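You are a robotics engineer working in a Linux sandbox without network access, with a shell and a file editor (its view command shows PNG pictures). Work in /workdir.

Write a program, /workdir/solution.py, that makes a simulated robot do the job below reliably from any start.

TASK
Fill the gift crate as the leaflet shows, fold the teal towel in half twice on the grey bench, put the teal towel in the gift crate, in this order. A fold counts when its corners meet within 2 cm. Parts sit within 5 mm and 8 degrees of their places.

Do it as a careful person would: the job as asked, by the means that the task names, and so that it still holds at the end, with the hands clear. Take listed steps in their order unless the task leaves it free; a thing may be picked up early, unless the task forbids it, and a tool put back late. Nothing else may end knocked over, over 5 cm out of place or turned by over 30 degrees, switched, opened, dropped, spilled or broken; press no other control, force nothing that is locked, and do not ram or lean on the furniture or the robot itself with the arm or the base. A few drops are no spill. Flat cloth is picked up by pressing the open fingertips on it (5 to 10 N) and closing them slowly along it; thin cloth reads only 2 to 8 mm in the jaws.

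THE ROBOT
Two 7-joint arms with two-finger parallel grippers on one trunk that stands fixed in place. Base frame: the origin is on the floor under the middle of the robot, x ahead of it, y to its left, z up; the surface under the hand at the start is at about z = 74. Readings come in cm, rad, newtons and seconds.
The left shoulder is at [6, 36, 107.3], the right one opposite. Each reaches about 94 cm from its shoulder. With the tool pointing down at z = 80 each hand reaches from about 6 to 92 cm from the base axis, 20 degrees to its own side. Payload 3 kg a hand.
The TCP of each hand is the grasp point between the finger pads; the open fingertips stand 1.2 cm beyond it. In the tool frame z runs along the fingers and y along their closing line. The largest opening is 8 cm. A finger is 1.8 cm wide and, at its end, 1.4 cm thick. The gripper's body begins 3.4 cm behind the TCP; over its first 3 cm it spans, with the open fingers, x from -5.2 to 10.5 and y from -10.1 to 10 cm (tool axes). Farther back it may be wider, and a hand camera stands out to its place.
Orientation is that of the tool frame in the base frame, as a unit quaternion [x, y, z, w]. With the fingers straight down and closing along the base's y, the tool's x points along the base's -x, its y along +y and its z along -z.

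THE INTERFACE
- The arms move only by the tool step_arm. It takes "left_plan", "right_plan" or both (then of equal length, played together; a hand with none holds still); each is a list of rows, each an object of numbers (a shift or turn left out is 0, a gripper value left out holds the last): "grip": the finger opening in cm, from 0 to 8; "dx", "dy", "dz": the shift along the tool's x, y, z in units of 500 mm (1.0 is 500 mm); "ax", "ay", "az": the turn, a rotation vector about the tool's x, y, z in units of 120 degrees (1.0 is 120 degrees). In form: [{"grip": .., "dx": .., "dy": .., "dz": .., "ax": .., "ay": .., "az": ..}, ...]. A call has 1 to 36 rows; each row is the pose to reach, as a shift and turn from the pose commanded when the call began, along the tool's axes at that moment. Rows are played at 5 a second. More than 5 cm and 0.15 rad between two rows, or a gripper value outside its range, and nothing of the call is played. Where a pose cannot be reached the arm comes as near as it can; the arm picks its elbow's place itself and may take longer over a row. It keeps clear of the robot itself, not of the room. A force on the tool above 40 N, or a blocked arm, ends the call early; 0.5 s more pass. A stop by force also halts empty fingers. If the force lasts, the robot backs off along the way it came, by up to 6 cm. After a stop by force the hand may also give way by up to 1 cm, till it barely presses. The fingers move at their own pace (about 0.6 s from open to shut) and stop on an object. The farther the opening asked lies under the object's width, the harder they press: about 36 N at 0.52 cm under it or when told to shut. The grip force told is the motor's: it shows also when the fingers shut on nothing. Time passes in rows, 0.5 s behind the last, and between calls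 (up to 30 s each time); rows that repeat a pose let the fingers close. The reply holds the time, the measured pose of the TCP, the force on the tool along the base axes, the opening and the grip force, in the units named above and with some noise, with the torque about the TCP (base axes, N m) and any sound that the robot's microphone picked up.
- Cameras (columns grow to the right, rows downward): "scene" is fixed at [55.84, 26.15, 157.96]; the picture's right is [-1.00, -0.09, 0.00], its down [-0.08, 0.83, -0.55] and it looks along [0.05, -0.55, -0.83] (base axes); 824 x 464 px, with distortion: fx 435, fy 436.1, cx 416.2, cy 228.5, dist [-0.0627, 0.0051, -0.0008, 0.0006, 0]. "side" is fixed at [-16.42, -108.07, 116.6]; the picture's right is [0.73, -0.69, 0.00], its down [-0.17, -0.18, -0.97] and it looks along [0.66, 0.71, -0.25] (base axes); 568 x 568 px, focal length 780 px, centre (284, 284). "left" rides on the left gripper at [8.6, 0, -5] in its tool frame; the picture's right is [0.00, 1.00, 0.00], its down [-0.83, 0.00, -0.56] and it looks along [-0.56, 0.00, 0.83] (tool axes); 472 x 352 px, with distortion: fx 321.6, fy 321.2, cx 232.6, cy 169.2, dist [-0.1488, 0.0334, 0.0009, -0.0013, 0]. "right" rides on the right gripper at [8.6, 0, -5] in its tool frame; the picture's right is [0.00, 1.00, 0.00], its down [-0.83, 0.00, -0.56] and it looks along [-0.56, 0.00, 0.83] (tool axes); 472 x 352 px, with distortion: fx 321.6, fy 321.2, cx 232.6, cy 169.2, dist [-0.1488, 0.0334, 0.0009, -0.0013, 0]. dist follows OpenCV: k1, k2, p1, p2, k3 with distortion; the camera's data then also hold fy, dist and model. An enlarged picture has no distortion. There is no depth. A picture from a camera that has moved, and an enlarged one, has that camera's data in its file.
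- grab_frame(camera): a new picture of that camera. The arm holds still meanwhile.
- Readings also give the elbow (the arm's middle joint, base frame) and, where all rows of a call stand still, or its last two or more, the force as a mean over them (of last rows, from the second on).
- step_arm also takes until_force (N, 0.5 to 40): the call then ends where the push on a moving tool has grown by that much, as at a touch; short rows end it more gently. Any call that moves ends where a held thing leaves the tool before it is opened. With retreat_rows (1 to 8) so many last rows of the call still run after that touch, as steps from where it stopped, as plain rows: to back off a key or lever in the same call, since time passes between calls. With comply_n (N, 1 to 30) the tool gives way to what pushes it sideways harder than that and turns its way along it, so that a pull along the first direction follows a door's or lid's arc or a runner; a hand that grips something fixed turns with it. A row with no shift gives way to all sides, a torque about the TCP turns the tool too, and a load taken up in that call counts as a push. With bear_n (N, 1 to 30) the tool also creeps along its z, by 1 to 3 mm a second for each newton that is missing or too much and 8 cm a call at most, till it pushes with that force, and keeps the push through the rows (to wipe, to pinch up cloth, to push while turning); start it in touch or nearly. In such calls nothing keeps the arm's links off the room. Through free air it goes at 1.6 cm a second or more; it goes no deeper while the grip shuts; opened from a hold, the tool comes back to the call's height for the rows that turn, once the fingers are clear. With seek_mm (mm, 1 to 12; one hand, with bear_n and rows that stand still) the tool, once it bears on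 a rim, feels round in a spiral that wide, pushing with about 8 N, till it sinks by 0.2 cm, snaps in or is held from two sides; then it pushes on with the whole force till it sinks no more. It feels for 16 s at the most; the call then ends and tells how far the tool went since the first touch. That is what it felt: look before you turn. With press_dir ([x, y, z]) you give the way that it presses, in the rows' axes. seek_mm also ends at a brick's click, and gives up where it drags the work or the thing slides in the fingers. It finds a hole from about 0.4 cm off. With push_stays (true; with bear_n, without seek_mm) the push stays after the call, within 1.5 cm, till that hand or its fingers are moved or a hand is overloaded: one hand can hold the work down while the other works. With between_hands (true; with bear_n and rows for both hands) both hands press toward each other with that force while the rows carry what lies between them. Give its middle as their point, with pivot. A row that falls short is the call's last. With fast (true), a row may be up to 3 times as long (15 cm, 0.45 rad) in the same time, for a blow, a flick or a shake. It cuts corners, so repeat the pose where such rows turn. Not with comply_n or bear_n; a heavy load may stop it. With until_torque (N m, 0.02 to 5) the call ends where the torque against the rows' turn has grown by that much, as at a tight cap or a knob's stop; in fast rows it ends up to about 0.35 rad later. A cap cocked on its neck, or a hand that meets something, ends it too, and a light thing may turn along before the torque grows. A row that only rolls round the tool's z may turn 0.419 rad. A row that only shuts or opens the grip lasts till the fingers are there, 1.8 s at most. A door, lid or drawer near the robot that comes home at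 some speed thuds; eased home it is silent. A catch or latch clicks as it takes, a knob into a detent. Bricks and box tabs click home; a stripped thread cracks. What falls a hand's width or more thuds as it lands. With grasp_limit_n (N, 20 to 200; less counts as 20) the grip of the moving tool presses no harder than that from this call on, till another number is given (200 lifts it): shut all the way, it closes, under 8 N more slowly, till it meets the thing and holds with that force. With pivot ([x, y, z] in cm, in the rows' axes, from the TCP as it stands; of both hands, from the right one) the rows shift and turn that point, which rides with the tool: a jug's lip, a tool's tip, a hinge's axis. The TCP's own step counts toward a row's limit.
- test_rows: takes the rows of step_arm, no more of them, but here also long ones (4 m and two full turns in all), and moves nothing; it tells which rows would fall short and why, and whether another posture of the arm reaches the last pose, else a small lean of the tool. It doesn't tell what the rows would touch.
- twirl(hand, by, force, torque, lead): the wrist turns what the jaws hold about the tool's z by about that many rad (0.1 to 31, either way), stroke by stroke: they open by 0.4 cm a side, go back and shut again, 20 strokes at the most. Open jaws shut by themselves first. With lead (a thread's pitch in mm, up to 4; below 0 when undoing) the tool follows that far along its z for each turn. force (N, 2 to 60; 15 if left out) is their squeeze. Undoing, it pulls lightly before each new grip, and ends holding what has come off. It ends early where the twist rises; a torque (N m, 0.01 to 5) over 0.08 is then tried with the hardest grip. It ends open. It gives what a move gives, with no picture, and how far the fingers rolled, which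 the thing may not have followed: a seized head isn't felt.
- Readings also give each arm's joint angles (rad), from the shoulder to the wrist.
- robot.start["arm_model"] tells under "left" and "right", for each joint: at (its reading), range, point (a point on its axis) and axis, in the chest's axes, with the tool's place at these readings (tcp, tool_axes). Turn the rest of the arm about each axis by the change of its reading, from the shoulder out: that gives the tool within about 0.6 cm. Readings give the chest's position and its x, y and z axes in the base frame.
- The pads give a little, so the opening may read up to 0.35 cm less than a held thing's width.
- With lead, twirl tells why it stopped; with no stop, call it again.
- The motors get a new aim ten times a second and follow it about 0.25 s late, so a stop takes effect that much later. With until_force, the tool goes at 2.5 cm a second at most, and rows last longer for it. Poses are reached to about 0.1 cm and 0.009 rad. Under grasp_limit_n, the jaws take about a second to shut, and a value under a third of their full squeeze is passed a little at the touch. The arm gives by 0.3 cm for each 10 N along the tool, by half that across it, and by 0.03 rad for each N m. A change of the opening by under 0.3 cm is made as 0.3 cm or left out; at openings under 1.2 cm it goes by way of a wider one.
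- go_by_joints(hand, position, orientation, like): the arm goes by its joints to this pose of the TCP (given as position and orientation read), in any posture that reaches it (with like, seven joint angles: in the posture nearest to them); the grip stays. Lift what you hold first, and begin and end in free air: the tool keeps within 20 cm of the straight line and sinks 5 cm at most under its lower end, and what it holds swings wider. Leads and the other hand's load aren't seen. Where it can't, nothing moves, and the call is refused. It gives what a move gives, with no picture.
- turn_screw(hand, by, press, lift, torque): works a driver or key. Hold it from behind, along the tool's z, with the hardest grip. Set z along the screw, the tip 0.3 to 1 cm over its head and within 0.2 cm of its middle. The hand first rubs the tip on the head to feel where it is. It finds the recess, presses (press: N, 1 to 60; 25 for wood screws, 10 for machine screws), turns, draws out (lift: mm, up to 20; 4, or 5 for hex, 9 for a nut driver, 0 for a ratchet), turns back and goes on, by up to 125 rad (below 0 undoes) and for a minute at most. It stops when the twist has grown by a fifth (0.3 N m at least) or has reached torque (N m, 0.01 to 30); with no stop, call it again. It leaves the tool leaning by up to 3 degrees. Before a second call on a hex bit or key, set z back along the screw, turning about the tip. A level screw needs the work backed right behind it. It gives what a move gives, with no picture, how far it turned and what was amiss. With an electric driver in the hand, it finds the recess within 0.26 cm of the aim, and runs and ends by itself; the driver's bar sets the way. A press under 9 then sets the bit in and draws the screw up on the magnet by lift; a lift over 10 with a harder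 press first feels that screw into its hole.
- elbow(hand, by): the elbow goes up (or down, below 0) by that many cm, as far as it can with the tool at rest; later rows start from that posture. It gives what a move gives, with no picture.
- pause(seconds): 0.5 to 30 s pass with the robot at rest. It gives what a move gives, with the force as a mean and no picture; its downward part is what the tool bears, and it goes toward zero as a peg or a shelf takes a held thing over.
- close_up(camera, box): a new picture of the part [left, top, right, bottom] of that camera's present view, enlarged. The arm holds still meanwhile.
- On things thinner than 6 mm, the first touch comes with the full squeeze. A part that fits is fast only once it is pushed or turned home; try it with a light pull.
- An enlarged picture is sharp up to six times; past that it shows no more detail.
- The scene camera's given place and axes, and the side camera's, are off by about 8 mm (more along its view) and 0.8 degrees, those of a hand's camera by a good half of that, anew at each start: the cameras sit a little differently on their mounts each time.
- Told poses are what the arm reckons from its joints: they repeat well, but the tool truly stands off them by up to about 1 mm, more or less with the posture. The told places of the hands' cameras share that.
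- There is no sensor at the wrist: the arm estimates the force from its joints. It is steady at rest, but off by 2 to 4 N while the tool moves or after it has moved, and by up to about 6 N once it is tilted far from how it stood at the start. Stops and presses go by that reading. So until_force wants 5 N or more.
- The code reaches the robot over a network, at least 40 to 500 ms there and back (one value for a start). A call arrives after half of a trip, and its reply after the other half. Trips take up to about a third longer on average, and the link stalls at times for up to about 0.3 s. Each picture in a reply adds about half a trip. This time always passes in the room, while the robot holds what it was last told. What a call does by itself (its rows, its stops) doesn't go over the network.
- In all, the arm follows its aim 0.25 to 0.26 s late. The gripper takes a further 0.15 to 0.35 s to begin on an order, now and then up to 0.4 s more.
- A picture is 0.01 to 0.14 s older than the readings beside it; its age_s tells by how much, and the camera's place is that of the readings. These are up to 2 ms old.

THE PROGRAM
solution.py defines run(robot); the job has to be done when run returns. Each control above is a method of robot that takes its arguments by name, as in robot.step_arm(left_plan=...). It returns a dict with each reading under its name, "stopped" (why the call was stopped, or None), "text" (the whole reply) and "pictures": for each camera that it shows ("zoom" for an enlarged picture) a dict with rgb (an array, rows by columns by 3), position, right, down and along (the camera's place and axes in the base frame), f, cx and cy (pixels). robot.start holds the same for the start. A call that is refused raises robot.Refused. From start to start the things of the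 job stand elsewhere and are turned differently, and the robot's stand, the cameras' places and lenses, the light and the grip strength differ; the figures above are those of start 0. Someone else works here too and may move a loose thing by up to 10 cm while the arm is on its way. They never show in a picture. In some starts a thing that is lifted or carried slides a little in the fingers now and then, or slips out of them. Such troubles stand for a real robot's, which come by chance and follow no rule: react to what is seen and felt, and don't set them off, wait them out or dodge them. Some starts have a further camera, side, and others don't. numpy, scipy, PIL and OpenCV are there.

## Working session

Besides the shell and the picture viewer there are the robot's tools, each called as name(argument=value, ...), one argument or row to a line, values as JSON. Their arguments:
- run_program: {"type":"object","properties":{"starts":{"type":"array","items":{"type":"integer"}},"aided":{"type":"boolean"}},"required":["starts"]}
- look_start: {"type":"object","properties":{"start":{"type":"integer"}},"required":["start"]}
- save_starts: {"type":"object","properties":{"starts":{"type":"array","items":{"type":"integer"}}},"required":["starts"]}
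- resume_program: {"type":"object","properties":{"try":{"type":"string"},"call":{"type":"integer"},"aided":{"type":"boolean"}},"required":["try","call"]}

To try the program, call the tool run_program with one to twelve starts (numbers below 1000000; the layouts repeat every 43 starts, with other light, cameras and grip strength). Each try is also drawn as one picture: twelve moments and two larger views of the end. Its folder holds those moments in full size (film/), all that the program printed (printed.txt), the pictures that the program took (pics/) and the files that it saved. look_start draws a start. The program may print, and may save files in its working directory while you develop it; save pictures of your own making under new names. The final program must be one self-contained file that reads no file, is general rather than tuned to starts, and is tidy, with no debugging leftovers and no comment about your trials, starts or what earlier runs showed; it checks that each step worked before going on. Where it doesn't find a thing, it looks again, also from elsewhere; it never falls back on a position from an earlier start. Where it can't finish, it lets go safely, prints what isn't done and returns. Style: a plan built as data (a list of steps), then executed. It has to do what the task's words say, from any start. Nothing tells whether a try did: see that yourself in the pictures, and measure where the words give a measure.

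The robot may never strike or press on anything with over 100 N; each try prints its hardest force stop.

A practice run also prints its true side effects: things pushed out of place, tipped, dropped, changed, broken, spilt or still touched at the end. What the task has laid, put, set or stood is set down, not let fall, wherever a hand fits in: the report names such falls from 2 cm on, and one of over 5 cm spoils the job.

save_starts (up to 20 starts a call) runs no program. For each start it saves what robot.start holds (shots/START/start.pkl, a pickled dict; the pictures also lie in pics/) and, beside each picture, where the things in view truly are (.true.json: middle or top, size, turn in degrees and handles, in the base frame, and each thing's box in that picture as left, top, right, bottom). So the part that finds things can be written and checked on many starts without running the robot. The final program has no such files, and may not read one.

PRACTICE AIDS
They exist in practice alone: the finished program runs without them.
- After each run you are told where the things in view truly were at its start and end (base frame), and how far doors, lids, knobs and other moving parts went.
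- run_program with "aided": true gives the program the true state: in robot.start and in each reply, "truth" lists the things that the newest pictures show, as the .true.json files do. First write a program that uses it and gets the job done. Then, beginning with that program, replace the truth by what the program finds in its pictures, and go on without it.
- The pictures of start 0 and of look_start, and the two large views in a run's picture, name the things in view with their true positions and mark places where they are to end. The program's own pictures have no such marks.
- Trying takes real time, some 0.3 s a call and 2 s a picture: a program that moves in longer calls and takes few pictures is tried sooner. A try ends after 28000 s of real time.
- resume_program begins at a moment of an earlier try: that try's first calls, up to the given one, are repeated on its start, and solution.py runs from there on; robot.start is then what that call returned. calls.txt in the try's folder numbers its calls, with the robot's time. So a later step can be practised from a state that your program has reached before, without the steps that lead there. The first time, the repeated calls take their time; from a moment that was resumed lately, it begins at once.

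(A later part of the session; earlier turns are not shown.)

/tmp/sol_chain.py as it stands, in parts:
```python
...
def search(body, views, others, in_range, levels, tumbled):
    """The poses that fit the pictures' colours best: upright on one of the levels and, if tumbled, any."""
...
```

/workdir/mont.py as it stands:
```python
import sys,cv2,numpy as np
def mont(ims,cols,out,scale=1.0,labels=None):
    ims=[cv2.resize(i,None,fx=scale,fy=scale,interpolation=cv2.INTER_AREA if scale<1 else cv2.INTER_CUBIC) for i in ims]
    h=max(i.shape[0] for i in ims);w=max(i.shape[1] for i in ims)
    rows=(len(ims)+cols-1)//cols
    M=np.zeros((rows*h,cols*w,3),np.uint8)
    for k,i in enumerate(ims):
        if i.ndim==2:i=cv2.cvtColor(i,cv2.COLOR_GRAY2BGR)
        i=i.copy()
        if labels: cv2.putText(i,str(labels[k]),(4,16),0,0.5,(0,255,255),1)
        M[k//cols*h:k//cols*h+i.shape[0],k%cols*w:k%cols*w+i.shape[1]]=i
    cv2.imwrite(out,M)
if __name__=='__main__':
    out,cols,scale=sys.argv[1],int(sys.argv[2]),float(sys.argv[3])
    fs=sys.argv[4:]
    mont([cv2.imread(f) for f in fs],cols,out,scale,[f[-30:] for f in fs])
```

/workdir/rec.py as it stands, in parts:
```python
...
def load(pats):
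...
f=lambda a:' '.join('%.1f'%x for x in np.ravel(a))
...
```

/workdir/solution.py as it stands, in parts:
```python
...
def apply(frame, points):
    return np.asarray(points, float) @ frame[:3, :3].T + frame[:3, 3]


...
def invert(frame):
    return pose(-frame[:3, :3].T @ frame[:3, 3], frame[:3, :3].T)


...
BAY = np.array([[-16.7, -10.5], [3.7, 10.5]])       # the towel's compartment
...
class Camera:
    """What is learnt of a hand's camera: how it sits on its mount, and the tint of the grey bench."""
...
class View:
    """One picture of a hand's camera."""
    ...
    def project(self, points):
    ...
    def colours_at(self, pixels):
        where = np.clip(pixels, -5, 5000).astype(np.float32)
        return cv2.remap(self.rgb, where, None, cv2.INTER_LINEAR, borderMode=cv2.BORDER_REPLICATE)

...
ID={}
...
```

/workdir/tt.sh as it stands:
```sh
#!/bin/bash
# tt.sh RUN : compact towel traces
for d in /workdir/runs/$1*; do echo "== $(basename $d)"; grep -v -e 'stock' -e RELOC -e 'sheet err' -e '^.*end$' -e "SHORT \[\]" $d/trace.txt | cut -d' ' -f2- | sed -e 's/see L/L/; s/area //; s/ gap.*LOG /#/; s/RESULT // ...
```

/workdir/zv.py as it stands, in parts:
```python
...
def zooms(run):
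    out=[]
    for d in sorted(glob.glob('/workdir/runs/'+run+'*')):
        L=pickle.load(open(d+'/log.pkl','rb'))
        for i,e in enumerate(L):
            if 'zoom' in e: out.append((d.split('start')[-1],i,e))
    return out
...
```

View /workdir/v/b.png

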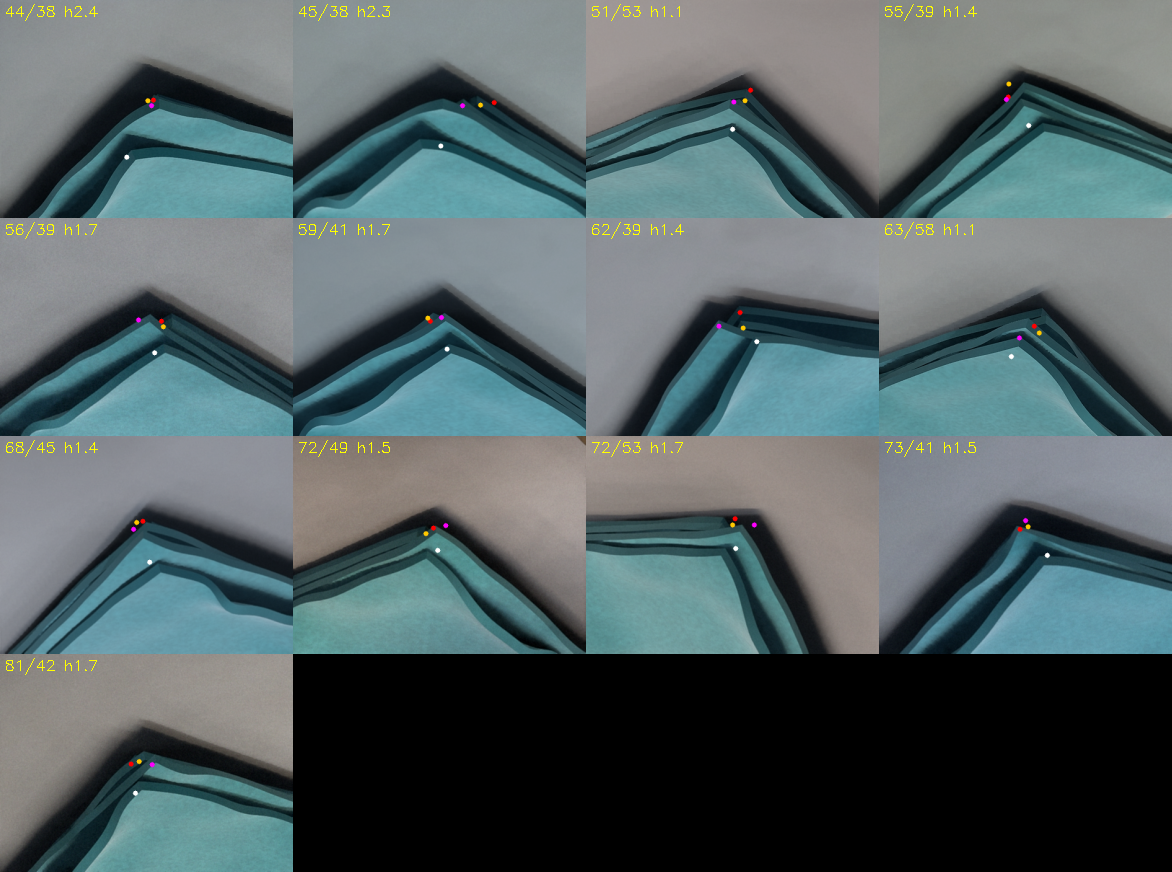

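View /workdir/v/a.png

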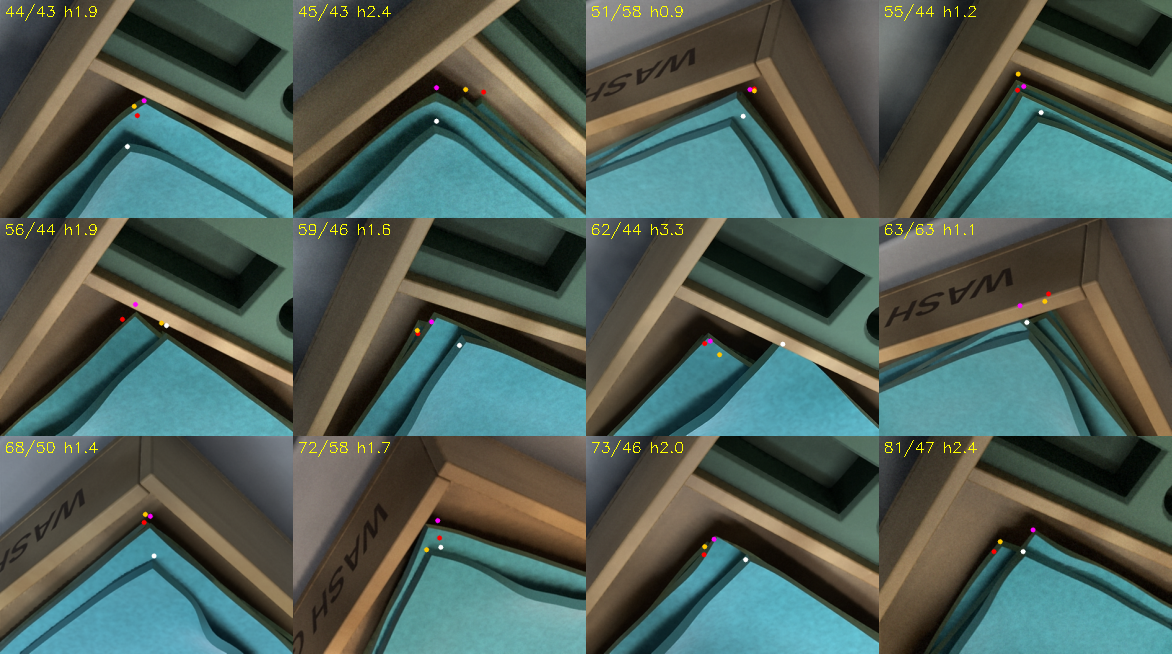

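```bash
cd /workdir && cat st.py; cat rec.py; ./tt.sh 071_start62 . 110 2500;  ./tt.sh 071_start72 . 110 3500
```

```text
"""stow: hand, pitch, change of the layers"""
import sys,re,glob,numpy as np
from rec import load,f
R=load(sys.argv[1:]); rows=[]
for k,r in R.items():
    if 'CR' not in r or ('V' in r and r['V'][-1][0]!=1): continue
    T=open(glob.glob('runs/%s_start%s'%tuple(k.split('_')))[0]+'/trace.txt').read().split('\n')
    i=max(n for n,l in enumerate(T) if 'floor 0.6' in l); j=max(n for n,l in enumerate(T) if 'pinch' in l)
    far=[re.search(r'far (\S+)',l).group(1) for l in T if ' far ' in l]
    a,b=r['F2'][-1],r['CR'][-1]; d=b[1:7]-a[1:7]; rows.append(np.r_[a[1:7],b[1:7]])
    cl=lambda s:re.sub(r"[][(),']",'',s)
    print(k,'far',far[-2:],cl(T[i].split('0.6 ')[-1]),'|',cl(T[j].split('pinch')[1]),'| da',f(d[::2]),'dl',f(d[1::2]),'h %.1f %.1f'%(a[0],b[0]))
rows=np.array(rows); print('F2',f(rows[:,:6].mean(0)),'sd',f(rows[:,:6].std(0))); print('CR',f(rows[:,6:].mean(0)),'sd',f(rows[:,6:].std(0)))
def H(x,da,dl):
    P=np.concatenate([np.zeros((len(x),1,2)),x.reshape(-1,3,2)],1); P[:,2:]+=(da,dl); return np.linalg.norm(P[:,:,None]-P[:,None],axis=3).max((1,2))
for dl in (0,-.25,-.5,-.75): print(dl,*['%.2f/%d'%(np.sqrt((H(rows[:,6:],da,dl)**2).mean()),(np.maximum(H(rows[:,6:],da,dl),H(rows[:,:6],da,dl))>2).sum()) for da in (-.25,0,.25,.5)])
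import glob,sys,numpy as np
def load(pats):
    R={}
    for d in sorted(sum([glob.glob('runs/%s*'%p) for p in pats],[])):
        r={}
        try: T=open(d+'/trace.txt').read().split('\n')
        except Exception: continue
        for l in T:
            t=l.split()
            if len(t)>2 and t[1]=='R': r.setdefault(t[2],[]).append(np.array([float(x) for x in t[3:]]))
        R[d[5:8]+'_'+d.split('start')[1]]=r
    return R
f=lambda a:' '.join('%.1f'%x for x in np.ravel(a))
if __name__=='__main__':
    for k,r in load(sys.argv[2:]).items():
        g=lambda t:r[t][-1]
        o=[k,f(g('V')) if 'V' in r else '']
        if '1' in sys.argv[1] and 'F1' in r: o+=['F1',f(g('F1')[:4])]
        if 's' in sys.argv[1] and 's4' in r:
            P=[g('s%d'%i)[:8].reshape(4,2) for i in range(5)]
            o+=['w%.2f'%g('s1')[10],'flap',f(-P[0][2:,0]),'held',f(g('s1')[8:10]),'L1',*[f(p[0]-P[0][0])+',' for p in P[1:]],'rel',f(P[4][2:,0]-P[3][2:,0])]
        if '2' in sys.argv[1] and 'F2' in r: o+=['F2 h'+f(g('F2')[0]),'a',f(g('F2')[1:7:2]),'l',f(g('F2')[2:7:2]),'z',f(g('F2')[-1])]
        if 'c' in sys.argv[1] and 'CR' in r: o+=['CR h'+f(g('CR')[0]),'a',f(g('CR')[1:7:2]),'l',f(g('CR')[2:7:2])]
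        print(*o)
== 071_start62
 q3 r 0.7 st ey-27 tw-20; elbow r; q3 r 0.3 el ey-34 tw-20;L1 193 15.09 21.18#14;site 20. 40. -0 front 40.81 -14.42 -0.2 True True;L1 192 15.11 21.07#17;chose -9.6 shove l 1 0 0 -7 ; SHOVED -53/-53 -16.55 7.04;L1 201 18.08 20.86#18;chose -12.0 -1 1 1.0 l 1 12 0 179 r -1 24 0 179 ;pinch l 0.74 76.88 0 0 -63 r 0.74 75.4 0 0 63;stretch 18.5 25.9;L1 698 29.54 29.69#19;chose -19.6 -1 1 6.0 l 1 12 0 179 r -1 24 0 179 ;pinch l 0.53 75.5 0 0 -138 r 0.47 75.52 0 0 -16; elbow r; elbow l;stretch 24.5 26.1;L1 870 29.99 30.09#20;chose 3.5 far -4 l -1 24 0 -3 r 1 6 12 -3 drag 4;L1 868 29.98 29.99#21;chose 3.4 far -4 l -1 24 0 -3 r 1 6 12 -3 drag 4;sight -0.08 -0.03;pinch l 0.38 75.55 0 0 -95 r 0.74 75.46 0 0 37;sight 0.77 0.57;drift -0.25;L2 429 14.83 30.37#26;R F1 -0.4 -0.03 0.04 0.71 1.6 1.1;chose 0.0 far 84 l -1 24 0 84 drag 0;sight -0.28;R s0 25.73 6.95 25.71 6.55 -3.26 6.32 -3.97 6.27 1.1 0.5 6.0;pinch l 0.72 75.66 0 0 18;R s1 25.33 6.98 25.31 6.58 -2.2 5.66 -3.53 5.14 3.1 0.9 0.72;sight -0.03;R s2 25.33 6.98 25.31 6.58 19.99 6.5 16.77 6.2 10.8 8.4 0.67;drift -0.52;R s3 25.84 7.05 25.81 6.65 26.31 6.62 21.2 6.63 3.8 3.9 0.65;R s4 26.04 7.03 25.92 6.74 27.33 6.85 26.05 7.23 1.1 2.1 6.0;L4 223 15.16 15.55#36;R F2 1.41 -0.11 -0.3 1.3 -0.15 0.01 0.2 0.3 0.9 1.1 2.1;chose 0.3 floor 0.6 l -1 -6 0 -90 ;sight -0.23;pinch l 1.1 76.15 0 0 2;L4 226 15.28 16.96#41;R CR 3.32 -0.57 0.28 0.41 0.85 -1.97 2.67 0.3 0.9 1.3 1.5;

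== 071_start72
L1 196 14.12 21.7 #14;site 23. 37. 0 front 22.79 5.52 -0.9 True True;L1 191 14.24 21.57#17;chose -9.0 shove l -1 0 0 293 ; q3 l -1.0 shove st ey42 tw17; SHOVED 158/158 -24.73 1.01; elbow l; q3 l -0.6 see_towel el ey42 tw17; still wound l;L1 228 17.97 20.04#18; cannot l hand would fall short: row 13 row 13: the arm would meet the other arm; short by 10.1 cm and 0.227 r; cannot l hand would fall short: row 13 row 13: the arm would meet the other arm; short by 10.9 cm and 0.244 r;chose -6.6 -1 -1 1.0 l -1 12 18 179 r 1 18 6 179 ; q3 l -1.6 hover st ey55 tw-104; q3 l -2.2 pinch st ey53 tw-104; q3 l -2.5 pinch st ey57 tw-104;pinch l 1.06 75.57 0 6 -102 r 0.97 76.04 0 6 36; elbow l; elbow l; q3 l -2.8 carry el ey55 tw-103; q3 l -2.2 carry st ey51 tw-103; elbow l; q3 l -2.4 carry el ey46 tw-103; q3 l -0.9 carry st ey50 tw-105; elbow l; q3 l -0.2 carry el ey35 tw-105; q3 r 0.7 carry st ey-17 tw43;stretch 17.0 23.0; q3 r 0.5 carry st ey-15 tw38; q3 r -0.7 see_towel st ey-45 tw29; elbow r; q3 r -0.5 see_towel el ey-40 tw29; q3 l 0.9 see_towel st ey37 tw-0;L1 484 23.65 29.6 #19;chose -21.1 shove l 1 0 0 112 ; q3 l 0.5 shove st ey42 tw-95; SHOVED 112/113 -10.41 -7.13;L1 469 22.65 29.58#20;chose -12.7 -1 1 1.0 l 1 12 18 179 r -1 18 0 179 ;pinch l 0.61 75.48 0 0 -112 r 1.12 75.7 0 24 36;stretch 23.0 28.1; q3 l 0.8 see_towel st ey37 tw0;L1 403 24.72 26.72#21;chose -14.2 shove l 1 0 0 128 ; q3 l 0.5 shove st ey41 tw-96; SHOVED 129/128 -9.68 -6.82;L1 391 23.27 26.34#22;chose -15.6 -1 -1 1.0 l -1 12 18 179 r 1 18 0 179 ;pinch l 1.15 75.71 0 6 -147 r 1.28 75.46 0 6 -11; elbow r;stretch 21.2 25.9; elbow r;L1 817 29.81 30.02#23;chose -17.6 shove l 1 0 0 -44 ; q3 l 1.0 shove st ey46 tw-144; SHOVED -179/-179 -28. -2.55; q3 l 1.9 see_towel st ey46 tw-144; elbow l; q3 l 2.3 see_towel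 st ey48 tw-144; q3 l -0.5 see_towel go ey42 tw-144; still wound l;L1 737 29.41 29.56#24; cannot l hand would fall short: row 4 row 4: the arm would meet the other arm; short by 7.3 cm and 0.0 rad; a; cannot l hand would fall short: row 4 row 4: the arm would meet the other arm; short by 7.3 cm and 0.0 rad; a;no option;chose 0.0 None l -1 24 0 0 ;pinch l 0.7 75.52 0 0 -34; elbow l; elbow l; elbow l; hung;L1 389 19.02 31.75#25;chose -13.1 shove l 1 0 0 107 ; q3 l -1.2 shove st ey42 tw7; SHOVED 107/107 -13.25 -6.13; q3 l -1.0 see_towel st ey48 tw7; elbow l; q3 l -0.3 see_towel el ey38 tw7; still wound l;L1 409 24.22 26.69#26;chose -15.6 -1 -1 1.0 l -1 12 12 179 r 1 24 6 179 ;pinch l 0.61 75.47 0 0 -136 r 0.74 75.57 0 0 4; elbow r;stretch 25.9 28.6; elbow r; q3 l 0.7 see_towel st ey37 tw-0;L1 607 29.22 30.99#27;chose -19.3 -1 1 6.0 l 1 12 12 179 r -1 24 6 179 ; q3 l 0.4 pinch st ey46 tw-131;pinch l 0.4 75.5 0 0 -132 r 0.5 75.46 0 0 -1; elbow r;stretch 24.6 23.5; q3 l 0.8 carry st ey58 tw-125; q3 l 1.7 st ey49 tw-127; elbow r; q3 l 1.9 see_towel st ey48 tw-131; elbow l; elbow l; q3 l -0.5 see_towel go ey38 tw-131; still wound l;L1 848 30.04 30.15#28;chose -18.0 shove l 1 0 0 92 ; SHOVED 93/93 -15.35 -14.09;L1 662 24.69 29.51#29;chose -18.8 -1 1 6.0 l 1 12 12 179 r -1 24 6 179 ;pinch l 0.61 75.46 0 0 -141 r 0.47 75.45 0 0 -11; elbow r;stretch 24.8 23.7; q3 l 0.8 carry st ey54 tw-126; q3 r -0.7 see_towel st ey-45 tw29; elbow r; q3 r -0.5 see_towel el ey-40 tw29; q3 l -0.5 see_towel go ey38 tw-131; still wound l;L1 871 29.98 30.13#30;chose 3.6 far -5 l -1 24 0 -5 r 1 12 12 -5 drag 8;L1 871 29.98 30.11#31;chose 3.5 far -5 l -1 24 0 -5 r 1 12 12 -5 drag 8;sight -0.18 -0.18;pinch l 0.58 75.54
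```

```bash
cd /workdir && cat > st2.py <<'E'
"""stow geometry vs. change"""
import sys,glob,pickle,numpy as np
from rec import load,f
import solution as S
from solution import *
R=load(sys.argv[1:])
for k,r in R.items():
    if 'CR' not in r or ('V' in r and r['V'][-1][0]!=1): continue
    d=glob.glob('runs/%s_start%s'%tuple(k.split('_')))[0]; L=pickle.load(open(d+'/log.pkl','rb'))
    T=open(d+'/trace.txt').read()
    i=max(n for n,e in enumerate(L) if 'take_edge' in e['tag'] or ('stow' in e['tag']) or 'pins' in e)
    e=[e for e in L if 'pins' in e][-1]; C=e['poses']['gift crate']; inv=invert(C)
    pin=apply(inv,e['pins'][0]); 
    t0=np.array([x for x in L if x['n']<=e['n']+8][-1]['T']['teal towel']['own_corners']); ID=[x for x in L if 'L' in x]
    t1=np.array(L[-1]['T']['teal towel']['own_corners'])
    o=[x for x in L if 'outline' in x and x['n']<=e['n']][-1]['outline']; o1=[x for x in L if 'outline' in x][-1]['outline']
    g=lambda o:apply(inv,np.c_[o,np.full(len(o),74)])[:,:2]
    (c,s,an)=cv2.minAreaRect(g(o).astype(np.float32)); (c1,s1,an1)=cv2.minAreaRect(g(o1).astype(np.float32))
    a,b=r['F2'][-1],r['CR'][-1]; dd=b[1:7]-a[1:7]
    last=T[T.rfind('R F2'):]; 
    print(k,'shoved'*(T.count('R F2')>1),'mid',f(np.array(c)-BAY.mean(0)),'ang %.0f'%((an+45)%90-45),'end',f(np.array(c1)-BAY.mean(0)),'%.0f'%((an1+45)%90-45),'| da',f(dd[::2]),'dl',f(dd[1::2]),'h %.1f %.1f'%(a[0],b[0]))
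print(BAY)
E
python st2.py 070 071; grep -h "R F2" runs/071_start72/trace.txt
```

```text
070_15  mid 0.7 30.5 ang 4 end -0.2 1.2 5 | da -0.3 -0.3 -0.7 dl -0.2 -0.2 0.0 h 1.2 1.6
070_17  mid 2.3 22.6 ang -1 end 0.7 0.6 -9 | da -0.5 -0.1 -0.0 dl -0.3 -0.5 -0.1 h 1.8 1.6
070_20 shoved mid 1.2 22.4 ang 5 end -0.2 0.7 8 | da 0.0 -0.4 -0.4 dl -0.1 -0.0 0.5 h 1.6 1.4
070_25  mid 1.9 25.2 ang 7 end 0.4 1.1 -2 | da 0.0 0.0 0.3 dl -0.1 -0.0 0.8 h 1.8 2.1
070_28  mid 3.4 32.2 ang 2 end -0.5 1.1 5 | da -0.2 -0.5 -0.9 dl -0.1 0.3 0.3 h 0.7 1.3
070_30  mid 5.1 47.8 ang -1 end 1.4 0.2 -8 | da -0.3 -1.0 -1.6 dl 0.2 0.7 0.8 h 1.0 2.2
070_38  mid -1.3 46.3 ang 10 end 0.8 1.1 -3 | da -0.6 -0.2 -0.9 dl -0.0 0.3 1.7 h 2.7 2.6
070_5  mid 4.2 48.4 ang -7 end 1.0 0.2 -11 | da -0.3 -0.7 -0.3 dl 0.1 0.3 0.6 h 1.4 1.4
070_7  mid 3.7 31.2 ang 10 end 0.7 0.9 -6 | da 0.3 0.5 -0.3 dl -0.5 -0.7 0.2 h 1.4 1.5
070_8  mid 0.7 22.6 ang 9 end 0.2 0.6 -3 | da 0.0 0.7 0.8 dl -0.3 -0.4 0.5 h 1.8 2.1
070_9  mid 2.2 27.2 ang 3 end 0.0 0.6 -1 | da 0.0 0.0 0.2 dl 0.0 0.7 1.4 h 1.4 1.2
071_44  mid 11.6 47.5 ang -3 end 0.6 0.6 -8 | da -0.0 -0.3 -0.5 dl 0.2 0.4 1.2 h 2.4 1.9
071_45  mid 10.8 48.5 ang 2 end 0.2 0.5 0 | da 0.1 0.2 -0.1 dl -0.1 -0.7 0.2 h 2.3 2.4
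071_51 shoved mid -0.1 29.6 ang -3 end -0.2 1.3 6 | da 0.3 0.4 0.3 dl 0.1 -0.3 -0.0 h 1.1 0.9
071_55  mid 6.4 49.6 ang 4 end 0.4 1.0 -4 | da -0.2 -0.6 -0.2 dl -0.1 -0.0 -0.0 h 1.4 1.2
071_56  mid 9.6 48.8 ang 3 end 0.6 0.7 -8 | da -1.5 -1.2 -1.4 dl 0.8 1.1 1.7 h 1.7 1.9
071_59  mid 7.2 48.3 ang -4 end 0.4 1.0 -7 | da -0.3 -0.4 -0.8 dl -0.1 -0.1 0.3 h 1.7 1.6
071_62  mid 14.2 46.4 ang -4 end 0.7 0.7 -7 | da -0.5 -0.9 -2.0 dl 0.6 1.0 2.5 h 1.4 3.3
071_63 shoved mid -0.1 29.5 ang -2 end -0.3 1.1 8 | da -0.5 -0.8 -0.4 dl -0.0 -0.1 -0.5 h 1.1 1.1
071_68 shoved mid -0.2 29.8 ang -5 end 0.1 0.6 2 | da 0.2 0.6 0.4 dl -0.3 -0.5 -0.4 h 1.4 1.4
071_72 shoved mid -0.0 29.5 ang 4 end -0.2 0.4 6 | da -0.8 -0.4 -0.6 dl 0.4 0.5 0.6 h 1.7 1.7
071_73  mid 2.9 48.7 ang -2 end -0.1 0.1 -5 | da 0.2 -0.2 -0.4 dl -0.1 0.1 0.9 h 1.5 2.0
071_81  mid 2.3 47.0 ang -1 end -0.0 -0.1 -4 | da -0.2 -0.8 -0.9 dl -0.1 0.7 1.1 h 1.8 2.4
[[-16.7 -10.5]
 [  3.7  10.5]]
404|809 R F2 1.49 0.07 0.41 1.36 0.59 0.79 0.25 0.3 0.9 1.1 1.9
431|864 R F2 1.68 0.31 0.19 1.62 0.44 1.0 -0.04 0.3 0.9 1.1 2.0
```

```bash
cd /workdir && cat > f1.py <<'E'
"""fold-1 error per hand"""
import sys,glob,pickle,re,numpy as np
rows=[]
for d in sorted(sum([glob.glob('runs/%s*'%p) for p in sys.argv[1:]],[])):
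    T=open(d+'/trace.txt').read().split('\n'); L=pickle.load(open(d+'/log.pkl','rb'))
    for n,l in enumerate(T):
        if ' R F1' not in l: continue
        j=max(k for k in range(n) if 'pinch [' in T[k]); c=max(k for k in range(j) if 'chose' in T[k])
        P=eval(T[j].split('pinch ')[1]); C=eval(re.search(r'\[\(.*\)\]',T[c]).group(0)); far=float(re.search(r'far (\S+)',T[c]).group(1))
        sg=[eval(T[k].split('sight ')[1]) for k in range(c,n) if ' sight ' in T[k]]
        i=int(T[n-1].split('LOG')[1]) if 'LOG' in T[n-1] else None
        if i is None or len(sg)<2: continue
        K=np.array(L[i]['T']['teal towel']['own_corners']); u=np.array([np.cos(np.radians(far)),np.sin(np.radians(far))]); v=np.array([-u[1],u[0]])*np.sign(u[0] if abs(u[0])>.3 else 1)
        S=np.argsort(-K[:,:2]@v); F=[float(x) for x in l.split()[3:]]
        for h,p in enumerate((S[:2],S[2:])):
            p=sorted(p,key=lambda k:K[k,2]); e=K[p[1],:2]-K[p[0],:2]
            rows.append((e@u,'%s %s far%4.0f %s w%.2f z%.2f pit%3d land r%3d p%3d s%5.2f %5.2f %s  err %.1f lat %.1f ztop %.1f'%(d[5:8],d.split('start')[1].ljust(3),far,P[h][0][0],P[h][1],P[h][2],P[h][4],C[h][2],C[h][3],sg[0][h],sg[1][h],T[c].split()[-1].ljust(2),e@u,e@v,K[p[1],2]-74)))
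for r in sorted(rows): print(r[1])
E
python f1.py 070 071
```

```text
071 44  far  -3 r w0.44 z75.57 pit  0 land r 12 p 12 s 0.07 -0.03 4   err -2.0 lat -1.7 ztop 0.3
070 15  far   2 l w0.37 z75.48 pit  0 land r 24 p  0 s 0.07  0.67 12  err -0.8 lat -1.1 ztop 1.6
070 15  far   2 r w0.43 z75.54 pit  0 land r 12 p  6 s-0.00  0.82 12  err -0.7 lat -0.2 ztop 1.6
071 62  far  -4 l w0.38 z75.55 pit  0 land r 24 p  0 s-0.08  0.77 4   err -0.4 lat -0.0 ztop 1.6
070 9   far  -1 r w0.47 z75.47 pit  0 land r 12 p 12 s-0.03  0.32 8   err -0.3 lat -0.2 ztop 1.8
070 28  far   5 r w0.40 z75.48 pit  0 land r 12 p 12 s 0.02  0.22 12  err -0.2 lat 0.0 ztop 1.5
070 8   far   4 l w0.64 z75.47 pit  0 land r 24 p  0 s-0.13  0.62 12  err -0.1 lat -0.4 ztop 0.9
071 45  far  -1 l w0.36 z75.58 pit  0 land r 24 p  0 s-0.23  0.32 8   err -0.1 lat 0.7 ztop 1.3
070 7   far   3 r w0.42 z75.50 pit  0 land r 12 p 18 s 0.07  0.32 8   err -0.1 lat -0.2 ztop 2.0
070 30  far  -2 l w0.53 z75.42 pit  0 land r 24 p  0 s-0.23  0.97 8   err -0.1 lat -0.0 ztop 1.2
070 5   far  -6 l w0.60 z75.49 pit  0 land r 24 p  0 s-0.08  0.37 8   err -0.0 lat 0.3 ztop 2.0
071 51  far  -0 r w0.45 z75.51 pit  0 land r 12 p 18 s 0.02  0.57 12  err 0.0 lat -0.1 ztop 1.2
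070 8   far   4 r w0.44 z75.54 pit  0 land r 12 p 12 s-0.13  0.22 12  err 0.0 lat 0.1 ztop 1.8
070 9   far  -1 l w0.39 z75.46 pit  0 land r 24 p  0 s-0.03  1.07 8   err 0.0 lat -0.8 ztop 1.7
070 28  far   5 l w0.42 z75.55 pit  0 land r 24 p  0 s-0.18  0.32 12  err 0.0 lat -0.9 ztop 1.1
071 62  far  -4 r w0.74 z75.46 pit  0 land r  6 p 12 s-0.03  0.57 4   err 0.1 lat 0.7 ztop 1.1
070 38  far   4 l w0.44 z75.67 pit  0 land r 24 p  0 s-0.13  0.07 12  err 0.1 lat 0.8 ztop 0.9
071 73  far  -1 r w0.33 z75.51 pit  0 land r 12 p 18 s 0.15  0.97 8   err 0.1 lat 0.9 ztop 1.6
070 17  far   1 r w0.60 z75.49 pit  0 land r  6 p  6 s-0.28  0.87 12  err 0.1 lat -0.1 ztop 1.7
071 51  far  -0 l w0.49 z75.52 pit  0 land r 24 p  6 s-0.03  0.07 12  err 0.1 lat -0.6 ztop 1.2
071 63  far   5 r w0.52 z75.48 pit  0 land r -6 p 12 s-0.03  0.27 12  err 0.2 lat -0.2 ztop 0.8
070 25  far  -0 l w0.34 z75.52 pit  0 land r 24 p  0 s-0.13  0.12 12  err 0.2 lat -0.9 ztop 1.2
070 30  far  -2 r w0.67 z75.50 pit  0 land r 12 p 18 s-0.23  1.07 8   err 0.3 lat 0.9 ztop 1.7
071 63  far   5 l w0.52 z75.52 pit  0 land r 24 p  0 s-0.08  1.42 12  err 0.3 lat -1.3 ztop 0.9
071 56  far  -0 l w0.65 z75.47 pit  0 land r 24 p  0 s-0.18  0.25 4   err 0.3 lat 0.4 ztop 1.0
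071 56  far  -0 r w0.68 z75.51 pit  0 land r 12 p 18 s-0.00  0.07 4   err 0.3 lat 0.5 ztop 0.9
070 7   far   3 l w0.50 z75.51 pit  0 land r 24 p  0 s-0.08  0.17 8   err 0.3 lat -1.1 ztop 1.2
071 44  far  -3 l w0.44 z75.53 pit  0 land r 24 p  0 s-0.28  0.72 4   err 0.4 lat 0.7 ztop 1.1
071 68  far   1 r w0.43 z75.56 pit  0 land r 12 p  6 s 0.12  0.17 12  err 0.4 lat -0.4 ztop 1.9
071 72  far  -5 r w0.85 z75.40 pit  0 land r 12 p 12 s-0.18  0.02 8   err 0.4 lat 0.0 ztop 1.0
071 72  far  -5 l w0.58 z75.54 pit  6 land r 24 p  0 s-0.18  0.07 8   err 0.4 lat -0.5 ztop 1.1
070 20  far   0 r w0.47 z75.55 pit  0 land r 12 p  6 s 0.02  0.37 12  err 0.5 lat -0.5 ztop 1.6
071 59  far   3 l w0.57 z75.53 pit  0 land r 24 p  0 s 0.12 -0.23 8   err 0.5 lat 0.7 ztop 1.6
070 38  far   4 r w0.46 z75.46 pit  0 land r 12 p 12 s-0.00  1.22 12  err 0.6 lat 1.0 ztop 1.6
071 73  far  -1 l w0.63 z75.48 pit  0 land r 24 p  0 s-0.03  0.42 8   err 0.6 lat 0.2 ztop 1.5
070 20  far  -1 l w0.42 z75.40 pit  0 land r 24 p  0 s 0.07  0.27 12  err 0.6 lat -0.8 ztop 1.3
071 55  far   6 r w0.46 z75.49 pit  0 land r 12 p 24 s 0.17  0.20 8   err 0.6 lat 1.2 ztop 1.1
071 59  far   3 r w0.42 z75.50 pit  0 land r 12 p 12 s 0.22 -0.08 8   err 0.7 lat 1.3 ztop 1.3
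071 81  far  -3 l w0.42 z75.51 pit  0 land r 24 p  0 s-0.13  0.42 12  err 0.7 lat 0.3 ztop 1.9
070 17  far   1 l w0.40 z75.48 pit  0 land r 24 p  0 s-0.13  0.62 12  err 0.8 lat -1.3 ztop 1.0
070 25  far  -0 r w0.48 z75.54 pit  0 land r 12 p 12 s-0.05  0.32 12  err 0.9 lat 0.4 ztop 1.9
071 55  far   6 l w0.43 z75.50 pit  0 land r 24 p  0 s-0.13  0.17 8   err 1.1 lat 0.9 ztop 0.9
071 68  far   1 l w0.58 z75.46 pit  0 land r 24 p  0 s-0.10  0.27 12  err 1.2 lat -1.0 ztop 1.8
071 81  far  -3 r w0.49 z75.41 pit  0 land r 12 p  6 s 0.05  0.75 12  err 1.2 lat 1.5 ztop 0.8
070 20  far  -1 r w0.47 z75.52 pit  0 land r 12 p  6 s-0.00  0.27 12  err 1.3 lat 0.1 ztop 1.9
070 5   far  -6 r w0.44 z75.46 pit  0 land r 12 p 12 s 0.02  0.62 8   err 1.4 lat 1.3 ztop 1.0
070 20  far   0 l w0.44 z75.43 pit  0 land r 24 p  0 s 0.02  0.02 12  err 1.6 lat -1.0 ztop 1.1
071 45  far  -1 r w0.46 z75.48 pit  0 land r 18 p 18 s-0.13  0.52 8   err 1.8 lat 1.1 ztop 1.1
```

```bash
cd /workdir && cat > bias.py <<'E'
import sys,numpy as np
from rec import load,f
from scipy.optimize import minimize
R=load(sys.argv[1:]); X=np.array([r['F2'][0][1:7] for r in R.values() if 'F2' in r])
P=np.concatenate([np.zeros((len(X),1,2)),X.reshape(-1,3,2)],1)
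print(len(X),'mean',f(X.mean(0)),'sd',f(X.std(0)))
def H(b):
    Q=P.copy(); Q[:,1,1]+=b[0]; Q[:,2,1]+=b[1]; Q[:,1,0]+=b[2]; Q[:,2,0]-=b[2]; Q[:,2:]+=b[3:5]
    return np.linalg.norm(Q[:,:,None]-Q[:,None],axis=3).max((1,2))
r=minimize(lambda b:(H(b)**3).mean(),np.zeros(5),method='Powell'); print('end1 along, end2 along, skew, f2 along, f2 lat',f(r.x))
print(f(np.sort(H(np.zeros(5))))); print(f(np.sort(H(r.x))))
E
python bias.py 070 071; python bias.py 069 070 071
```

```text
23 mean 0.3 0.4 0.9 0.7 0.0 0.1 sd 0.3 0.5 0.5 0.7 0.7 0.9
end1 along, end2 along, skew, f2 along, f2 lat -0.6 -0.6 0.2 0.1 0.0
0.7 1.0 1.1 1.1 1.2 1.4 1.4 1.4 1.4 1.4 1.5 1.5 1.5 1.7 1.7 1.7 1.8 1.8 1.8 2.3 2.3 2.4 2.7
0.6 0.8 0.9 1.0 1.1 1.1 1.1 1.1 1.2 1.2 1.3 1.3 1.3 1.3 1.5 1.5 1.6 1.6 1.6 1.7 1.8 2.3 2.4
33 mean 0.4 0.3 0.8 0.5 -0.1 0.0 sd 0.4 0.5 0.4 0.7 0.8 0.8
end1 along, end2 along, skew, f2 along, f2 lat -0.3 -0.6 0.2 0.1 -0.0
0.7 0.7 1.0 1.1 1.1 1.2 1.2 1.3 1.3 1.4 1.4 1.4 1.4 1.4 1.5 1.5 1.5 1.5 1.6 1.7 1.7 1.7 1.7 1.7 1.7 1.8 1.8 1.8 2.1 2.3 2.3 2.4 2.7
0.6 0.8 0.8 0.9 0.9 1.0 1.1 1.1 1.1 1.1 1.1 1.2 1.2 1.2 1.3 1.3 1.3 1.4 1.5 1.6 1.6 1.7 1.7 1.7 1.7 1.7 1.8 1.8 1.9 2.0 2.2 2.4 2.5
```

```bash
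cd /workdir && cat src/a_core.py | sed -n 1,135p; sed -n 1,135p src/b_sight.py
```

```text
"""Fills the gift crate, folds the teal towel twice and lays it in the crate.

Lengths are in cm, angles in degrees, and poses are 4 x 4 matrices in the base frame.
"""
from collections import namedtuple
from contextlib import suppress
from functools import lru_cache
from itertools import combinations, permutations, product

import cv2
import numpy as np
from scipy.spatial.transform import Rotation

BENCH_Z = 74.0
HANDS = ("left", "right")
SIGN = {"left": 1, "right": -1}
SHOULDER = {"left": np.array([6.0, 36.0, 107.3]), "right": np.array([6.0, -36.0, 107.3])}
UP = np.array([0.0, 0.0, 1.0])
FINGERS_DOWN = np.diag([-1.0, 1.0, -1.0])
TIP = 1.2                                   # fingertips beyond the TCP
LENS = np.array([8.6, 0.0, -5.0])           # hand camera, tool frame


class Failed(Exception):
    """A step cannot be finished."""


# ---------------------------------------------------------------- geometry

def unit(v):
    v = np.asarray(v, float)
    return v / np.maximum(np.linalg.norm(v, axis=-1, keepdims=True), 1e-9)


def length(v):
    return float(np.linalg.norm(v))


def wrap(angle, period=360.0):
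    return (angle + period / 2) % period - period / 2


def bearing(v):
    return float(np.degrees(np.arctan2(v[1], v[0])))


def heading(angle):
    return np.array([np.cos(np.radians(angle)), np.sin(np.radians(angle))])


def spin(vector):
    """Rotation matrix of a rotation vector in rad."""
    return cv2.Rodrigues(np.asarray(vector, float))[0]


def spin_vector(matrix):
    return Rotation.from_matrix(matrix).as_rotvec()


def about(axis, angle):
    return spin(np.eye(3)["xyz".index(axis)] * np.radians(angle))


def pose(position=(0, 0, 0), axes=np.eye(3)):
    out = np.eye(4)
    out[:3, :3], out[:3, 3] = axes, position
    return out


def standing(xy, z, yaw):
    return pose([xy[0], xy[1], z], about("z", yaw))


def tool_axes(yaw, pitch=0.0, roll=0.0):
    """Fingers down with the camera looking toward yaw; pitch leans the fingers that way."""
    return about("z", yaw) @ about("x", roll) @ about("y", -pitch) @ FINGERS_DOWN


def shifted(frame, shift):
    return pose(frame[:3, 3] + shift, frame[:3, :3])


def at_height(frame, z):
    return shifted(frame, UP * (z - frame[2, 3]))


def apply(frame, points):
    return np.asarray(points, float) @ frame[:3, :3].T + frame[:3, 3]


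def apply_each(frames, points):
    return points @ frames[:, :3, :3].transpose(0, 2, 1) + frames[:, None, :3, 3]


def invert(frame):
    return pose(-frame[:3, :3].T @ frame[:3, 3], frame[:3, :3].T)


def yaw_of(frame):
    return bearing(frame[:3, 0])


def tilt_of(frame):
    return float(np.degrees(np.arccos(np.clip(frame[2, 2], -1, 1))))


# ---------------------------------------------------------------- shapes of the things

Solid = namedtuple("Solid", "round centre half colour bevel")


def box(x, y, z, colour):
    span = np.sort(np.array([x, y, z], float), axis=1)
    return Solid(False, span.mean(1), (span[:, 1] - span[:, 0]) / 2, colour, 0.0)


def cylinder(radius, z, colour, bevel=0.0, at=(0.0, 0.0)):
    return Solid(True, np.array([*at, (z[0] + z[1]) / 2]),
                 np.array([radius, radius, (z[1] - z[0]) / 2]), colour, bevel)


def carton(thick, wide, tall, colour):
    return [box((-thick / 2, thick / 2), (-wide / 2, wide / 2), (0, tall), colour)]


def bottle(colour):
    return [cylinder(1.6, (0, 5.5), colour, 0.25), cylinder(1.6, (5.5, 7.15), colour, 0.9),
            cylinder(1.1, (7.15, 8.8), "cap", 0.15)]


class Body:
    """A rigid thing made of boxes and cylinders; its origin is the middle of its underside."""

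    def __init__(self, name, solids, frame=None, rims=()):
        self.name, self.solids, self.pose, self.rims = name, solids, frame, list(rims)
# ---------------------------------------------------------------- pictures

# Ranges of hue and saturation in the plane (log R/G, log B/G), and of log brightness over the bench's.
PALETTE = {
    "red": ((-18, 8), (0.36, 2.5), (-3, 1)),
    "pink": ((14, 46), (0.17, 0.8), (-3, 1)),
    "purple": ((54, 80), (0.28, 2.0), (-3, 1)),
    "blue": ((130, 162), (0.3, 1.6), (-3, 1)),
    "teal": ((168, 187), (0.33, 1.8), (-3, 1)),
    "green": ((186, 218), (0.17, 2.5), (-3, -0.3)),
    "insert": ((208, 229), (0.19, 0.38), (-3, 0.2)),
    "yellow": ((271, 283), (0.5, 1.3), (-3, 1)),
    "cap": ((283, 293), (0.24, 0.5), (-3, 1)),
    "wood": ((299, 309), (0.24, 0.75), (-3, 1)),
    "orange": ((308, 328), (0.48, 1.3), (-3, 1)),
    "white": ((0, 360), (0, 0.07), (-0.5, 1)),
    "black": ((0, 360), (0, 0.12), (-4, -0.95)),
    "holder": ((0, 360), (0, 0.12), (-0.8, -0.2)),
    "bench": ((0, 360), (0, 0.07), (-0.5, 0.1)),
    "hand": ((0, 360), (0, 0.15), (-4, 1)),
}
MOUNT_ERROR = np.array([0.5, 0.5, 0.5, 0.009, 0.009, 0.009])
THIN = 3                                    # region maps take every third pixel


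def tint_of(rgb):
    """Log R/G, log B/G, log brightness, and whether the pixel is burnt out."""
    red, green, blue = np.moveaxis(np.log(rgb + 4), -1, 0)
    return np.stack([red - green, blue - green, np.log(rgb.mean(-1) + 4), rgb.max(-1) > 249], -1)


def likeness(tint, colour, by_brightness=True):
    """How well the tints fit the colour, from 0 to 1."""
    hues, (dull, vivid), levels = PALETTE[colour]
    u, v, level, burnt = np.moveaxis(tint, -1, 0)
    saturation = np.hypot(u, v)
    hue = np.abs(wrap(np.degrees(np.arctan2(v, u)) - np.mean(hues))) - np.ptp(hues) / 2 - 5 * burnt
    miss = (np.radians(np.maximum(hue, 0)) * saturation / 0.02) ** 2
    miss += ((saturation - np.clip(saturation, dull * (1 - 0.6 * burnt), vivid)) / 0.03) ** 2
    miss += ((level - np.clip(level, *levels)) / 0.25 * by_brightness) ** 2
    return np.maximum(1 / (1 + miss ** 2), 0.38 * burnt * (saturation < 0.1))


def likeness_each(tint, colours, by_brightness=True):
    out = np.zeros(tint.shape[:-1])
    for colour in np.unique(colours):
        out[colours == colour] = likeness(tint[colours == colour], colour, by_brightness)
    return out


def typical_tint(colour):
    hues, saturations, _ = PALETTE[colour]
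    return np.r_[heading(np.mean(hues)) * 1.3 * saturations[0], 0, 0]


class Camera:
    """What is learnt of a hand's camera: how it sits on its mount, and the tint of the grey bench."""

    def __init__(self):
        self.mount, self.grey, self.calibrated = np.zeros(6), None, False


class View:
    """One picture of a hand's camera."""

    def __init__(self, picture, camera, tool, opening):
        self.picture, self.camera, self.tool = picture, camera, tool
        self.fingers = make_hand(opening, tool, slack=0.25)
        self.rgb = cv2.GaussianBlur(picture["rgb"].astype(np.float32), (0, 0), 0.7)
        self.size = np.array(self.rgb.shape[1::-1])
        self.focal = np.array([picture["f"], picture.get("fy", picture["f"])])
        self.centre = np.array([picture["cx"], picture["cy"]])
        self.dist = np.array(picture.get("dist", np.zeros(5)), float)
        self.grid = np.stack(np.meshgrid(*(np.arange(1, n, THIN) for n in self.size)), -1)
        tint = tint_of(cv2.blur(self.rgb, (2, 2))[1::THIN, 1::THIN])
        if camera.grey is None:
            neutral = (np.abs(tint[..., :2]).max(-1) < 0.15) & (tint[..., 2] > np.median(tint[..., 2]) - 0.3)
            camera.grey = np.median(tint[neutral], axis=0) * (1, 1, 1, 0)
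        self.tint = tint - camera.grey

    @property
    def position(self):
        return self.picture["position"] + self.tool[:3, :3] @ self.camera.mount[:3]

    @property
    def axes(self):
        told = np.column_stack([self.picture[key] for key in ("right", "down", "along")])
        return spin(self.tool[:3, :3] @ self.camera.mount[3:]) @ told

    def project(self, points):
        points = np.asarray(points) + np.float32(0)
        local = (points - self.position.astype(points.dtype)) @ self.axes.astype(points.dtype)
        x, y = np.moveaxis(local[..., :2] / np.maximum(local[..., 2:], 1e-3), -1, 0)
        k1, k2, p1, p2, k3 = self.dist.tolist()
        r = np.minimum(x * x + y * y, 2.0)
        radial = 1 + r * (k1 + r * (k2 + r * k3))
        bent = np.stack([x * radial + 2 * p1 * x * y + p2 * (r + 2 * x * x),
                         y * radial + 2 * p2 * x * y + p1 * (r + 2 * y * y)], -1)
        return bent * self.focal + self.centre

    def rays(self, pixels):
        flat = ((np.asarray(pixels, float) - self.centre) / self.focal).reshape(-1, 1, 2)
        straight = cv2.undistortPoints(flat, np.eye(3), self.dist)[:, 0]
        return unit(np.column_stack([straight, np.ones(len(straight))]) @ self.axes.T)

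    def on_level(self, pixels, z):
        rays = self.rays(pixels)
        return self.position + rays * ((z - self.position[2]) / np.minimum(rays[:, 2], -1e-3))[:, None]

    def holds(self, pixels, border=2.0):
        return ((pixels > border) & (pixels < self.size - 1 - border)).all(-1)

    def colours_at(self, pixels):
        where = np.clip(pixels, -5, 5000).astype(np.float32)
        return cv2.remap(self.rgb, where, None, cv2.INTER_LINEAR, borderMode=cv2.BORDER_REPLICATE)

    def cast(self, bodies, rays):
        return cast([*bodies, self.fingers], self.position, rays)


# ---------------------------------------------------------------- fitting shapes to edges

def edge_points(solid, eye):
    """Points on the solid's rims and outlines, with their directions and the two faces that meet there."""
    step = max(0.2, length(eye - solid.centre) / 70)
    points, directions, faces = [], [], []

    def line(middle, axis, face, other_face):
        half = solid.half[axis] - 0.2
        for s in np.linspace(-half, half, int(2 * half / step) + 1) if half > 0 else ():
            points.append(middle + np.eye(3)[axis] * s)
            directions.append(np.eye(3)[axis])
            faces.append((face, other_face))

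    ends = (-1, 1) if solid.half[2] else (1,)
```

```bash
cd /workdir && python zv.py 071 diag 0 .62
```

```text
(351, 472, 3) 15
```

View /workdir/v/a.png

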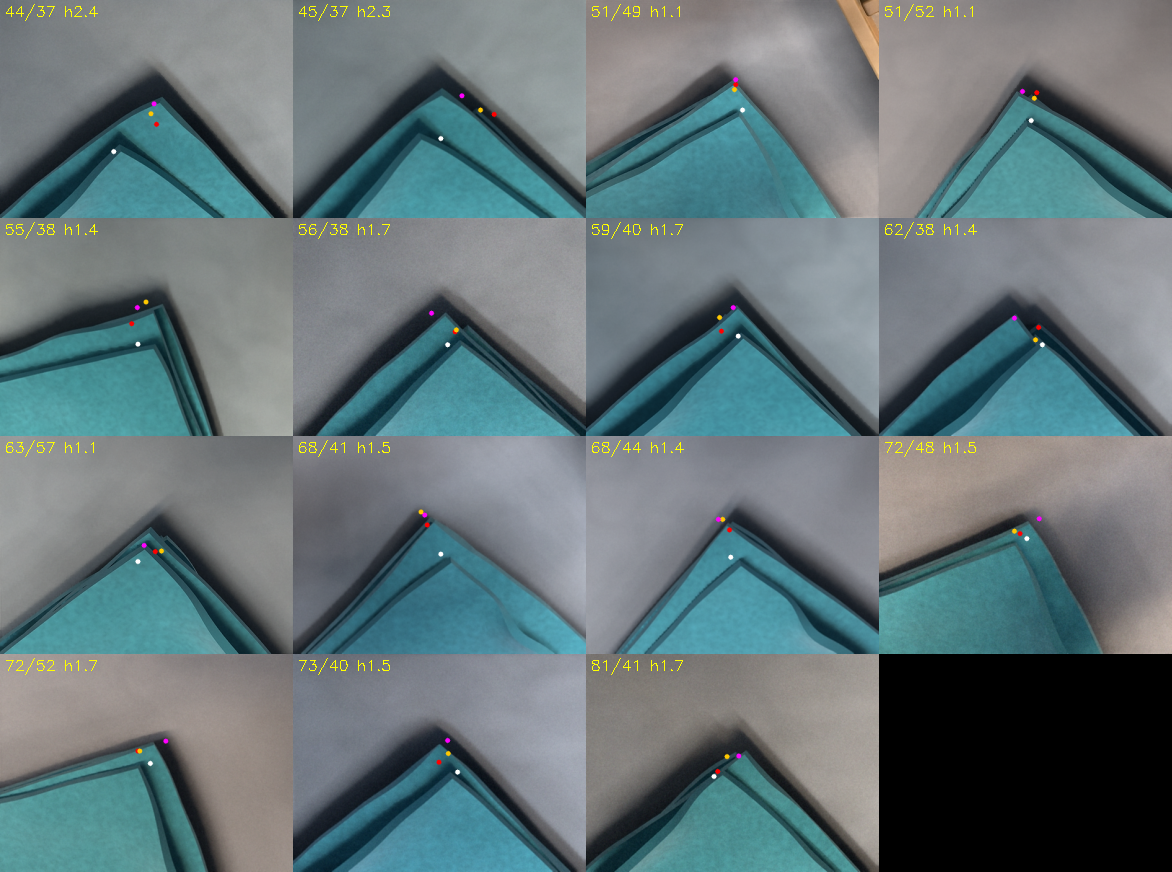

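```bash
cd /workdir && cat > zm.py <<'E'
import sys,numpy as np,cv2,pickle,os
from zv import zooms
from solution import *
from mont import mont
def samples(*runs):
    S={}
    for run in runs:
      for s,i,e in zooms(run):
        cam=Camera(); cam.mount=e['mount']; View(e['pic'],cam,e['tool'],e['w']); 
        k=(run+'_'+s,e['corners'].tobytes()); d=S.setdefault(k,dict(name='%s/%d'%(s,i),A=e['A'],corners=e['corners'],floor=e['floor'],C=np.array(e['T']['teal towel']['own_corners'])[e['L']]))
        d[e['name']]=View(e['zoom'],cam,e['tool'],e['w'])
    return list(S.values())
STEP=.04; G=np.arange(-4.5,1.5,STEP)
def rect(v,d,z):
    c=max(d['corners'],key=lambda p:p@d['A'].sum(1)); P=np.stack(np.meshgrid(G,G),-1)@d['A'].T+c
    return v.colours_at(v.project(np.dstack([P,np.full(P.shape[:2],74+d['floor']+z)]))),(d['C'][:,:2]-c)@d['A']
def dots(im,T):
    for k,p in enumerate(T): cv2.circle(im,tuple(int(x) for x in (p-G[0])/STEP),2,[(0,0,255),(0,200,255),(255,0,255),(255,255,255)][k],-1)
    return im
if __name__=='__main__':
    ims=[];lab=[]
    for d in samples('071'):
        rgb,T=rect(d['diag'],d,2.); x=cv2.GaussianBlur(np.log(rgb+8),(0,0),1.)
        g=np.sqrt((cv2.Sobel(x,-1,1,0)**2+cv2.Sobel(x,-1,0,1)**2).mean(-1))/8
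        ims.append(dots(cv2.cvtColor(np.clip(g*4000,0,255).astype(np.uint8),cv2.COLOR_GRAY2BGR),T)); lab.append(d['name'])
    mont(ims,7,'v/a.png',1.,lab)
E
python zm.py
```

```text
Traceback (most recent call last):
  File "/workdir/zm.py", line 22, in <module>
    for d in samples('071'):
             ~~~~~~~^^^^^^^
  File "/workdir/zm.py", line 8, in samples
    for s,i,e in zooms(run):
                 ~~~~~^^^^^
TypeError: zooms() missing 2 required positional arguments: 'o' and 'floor'
```

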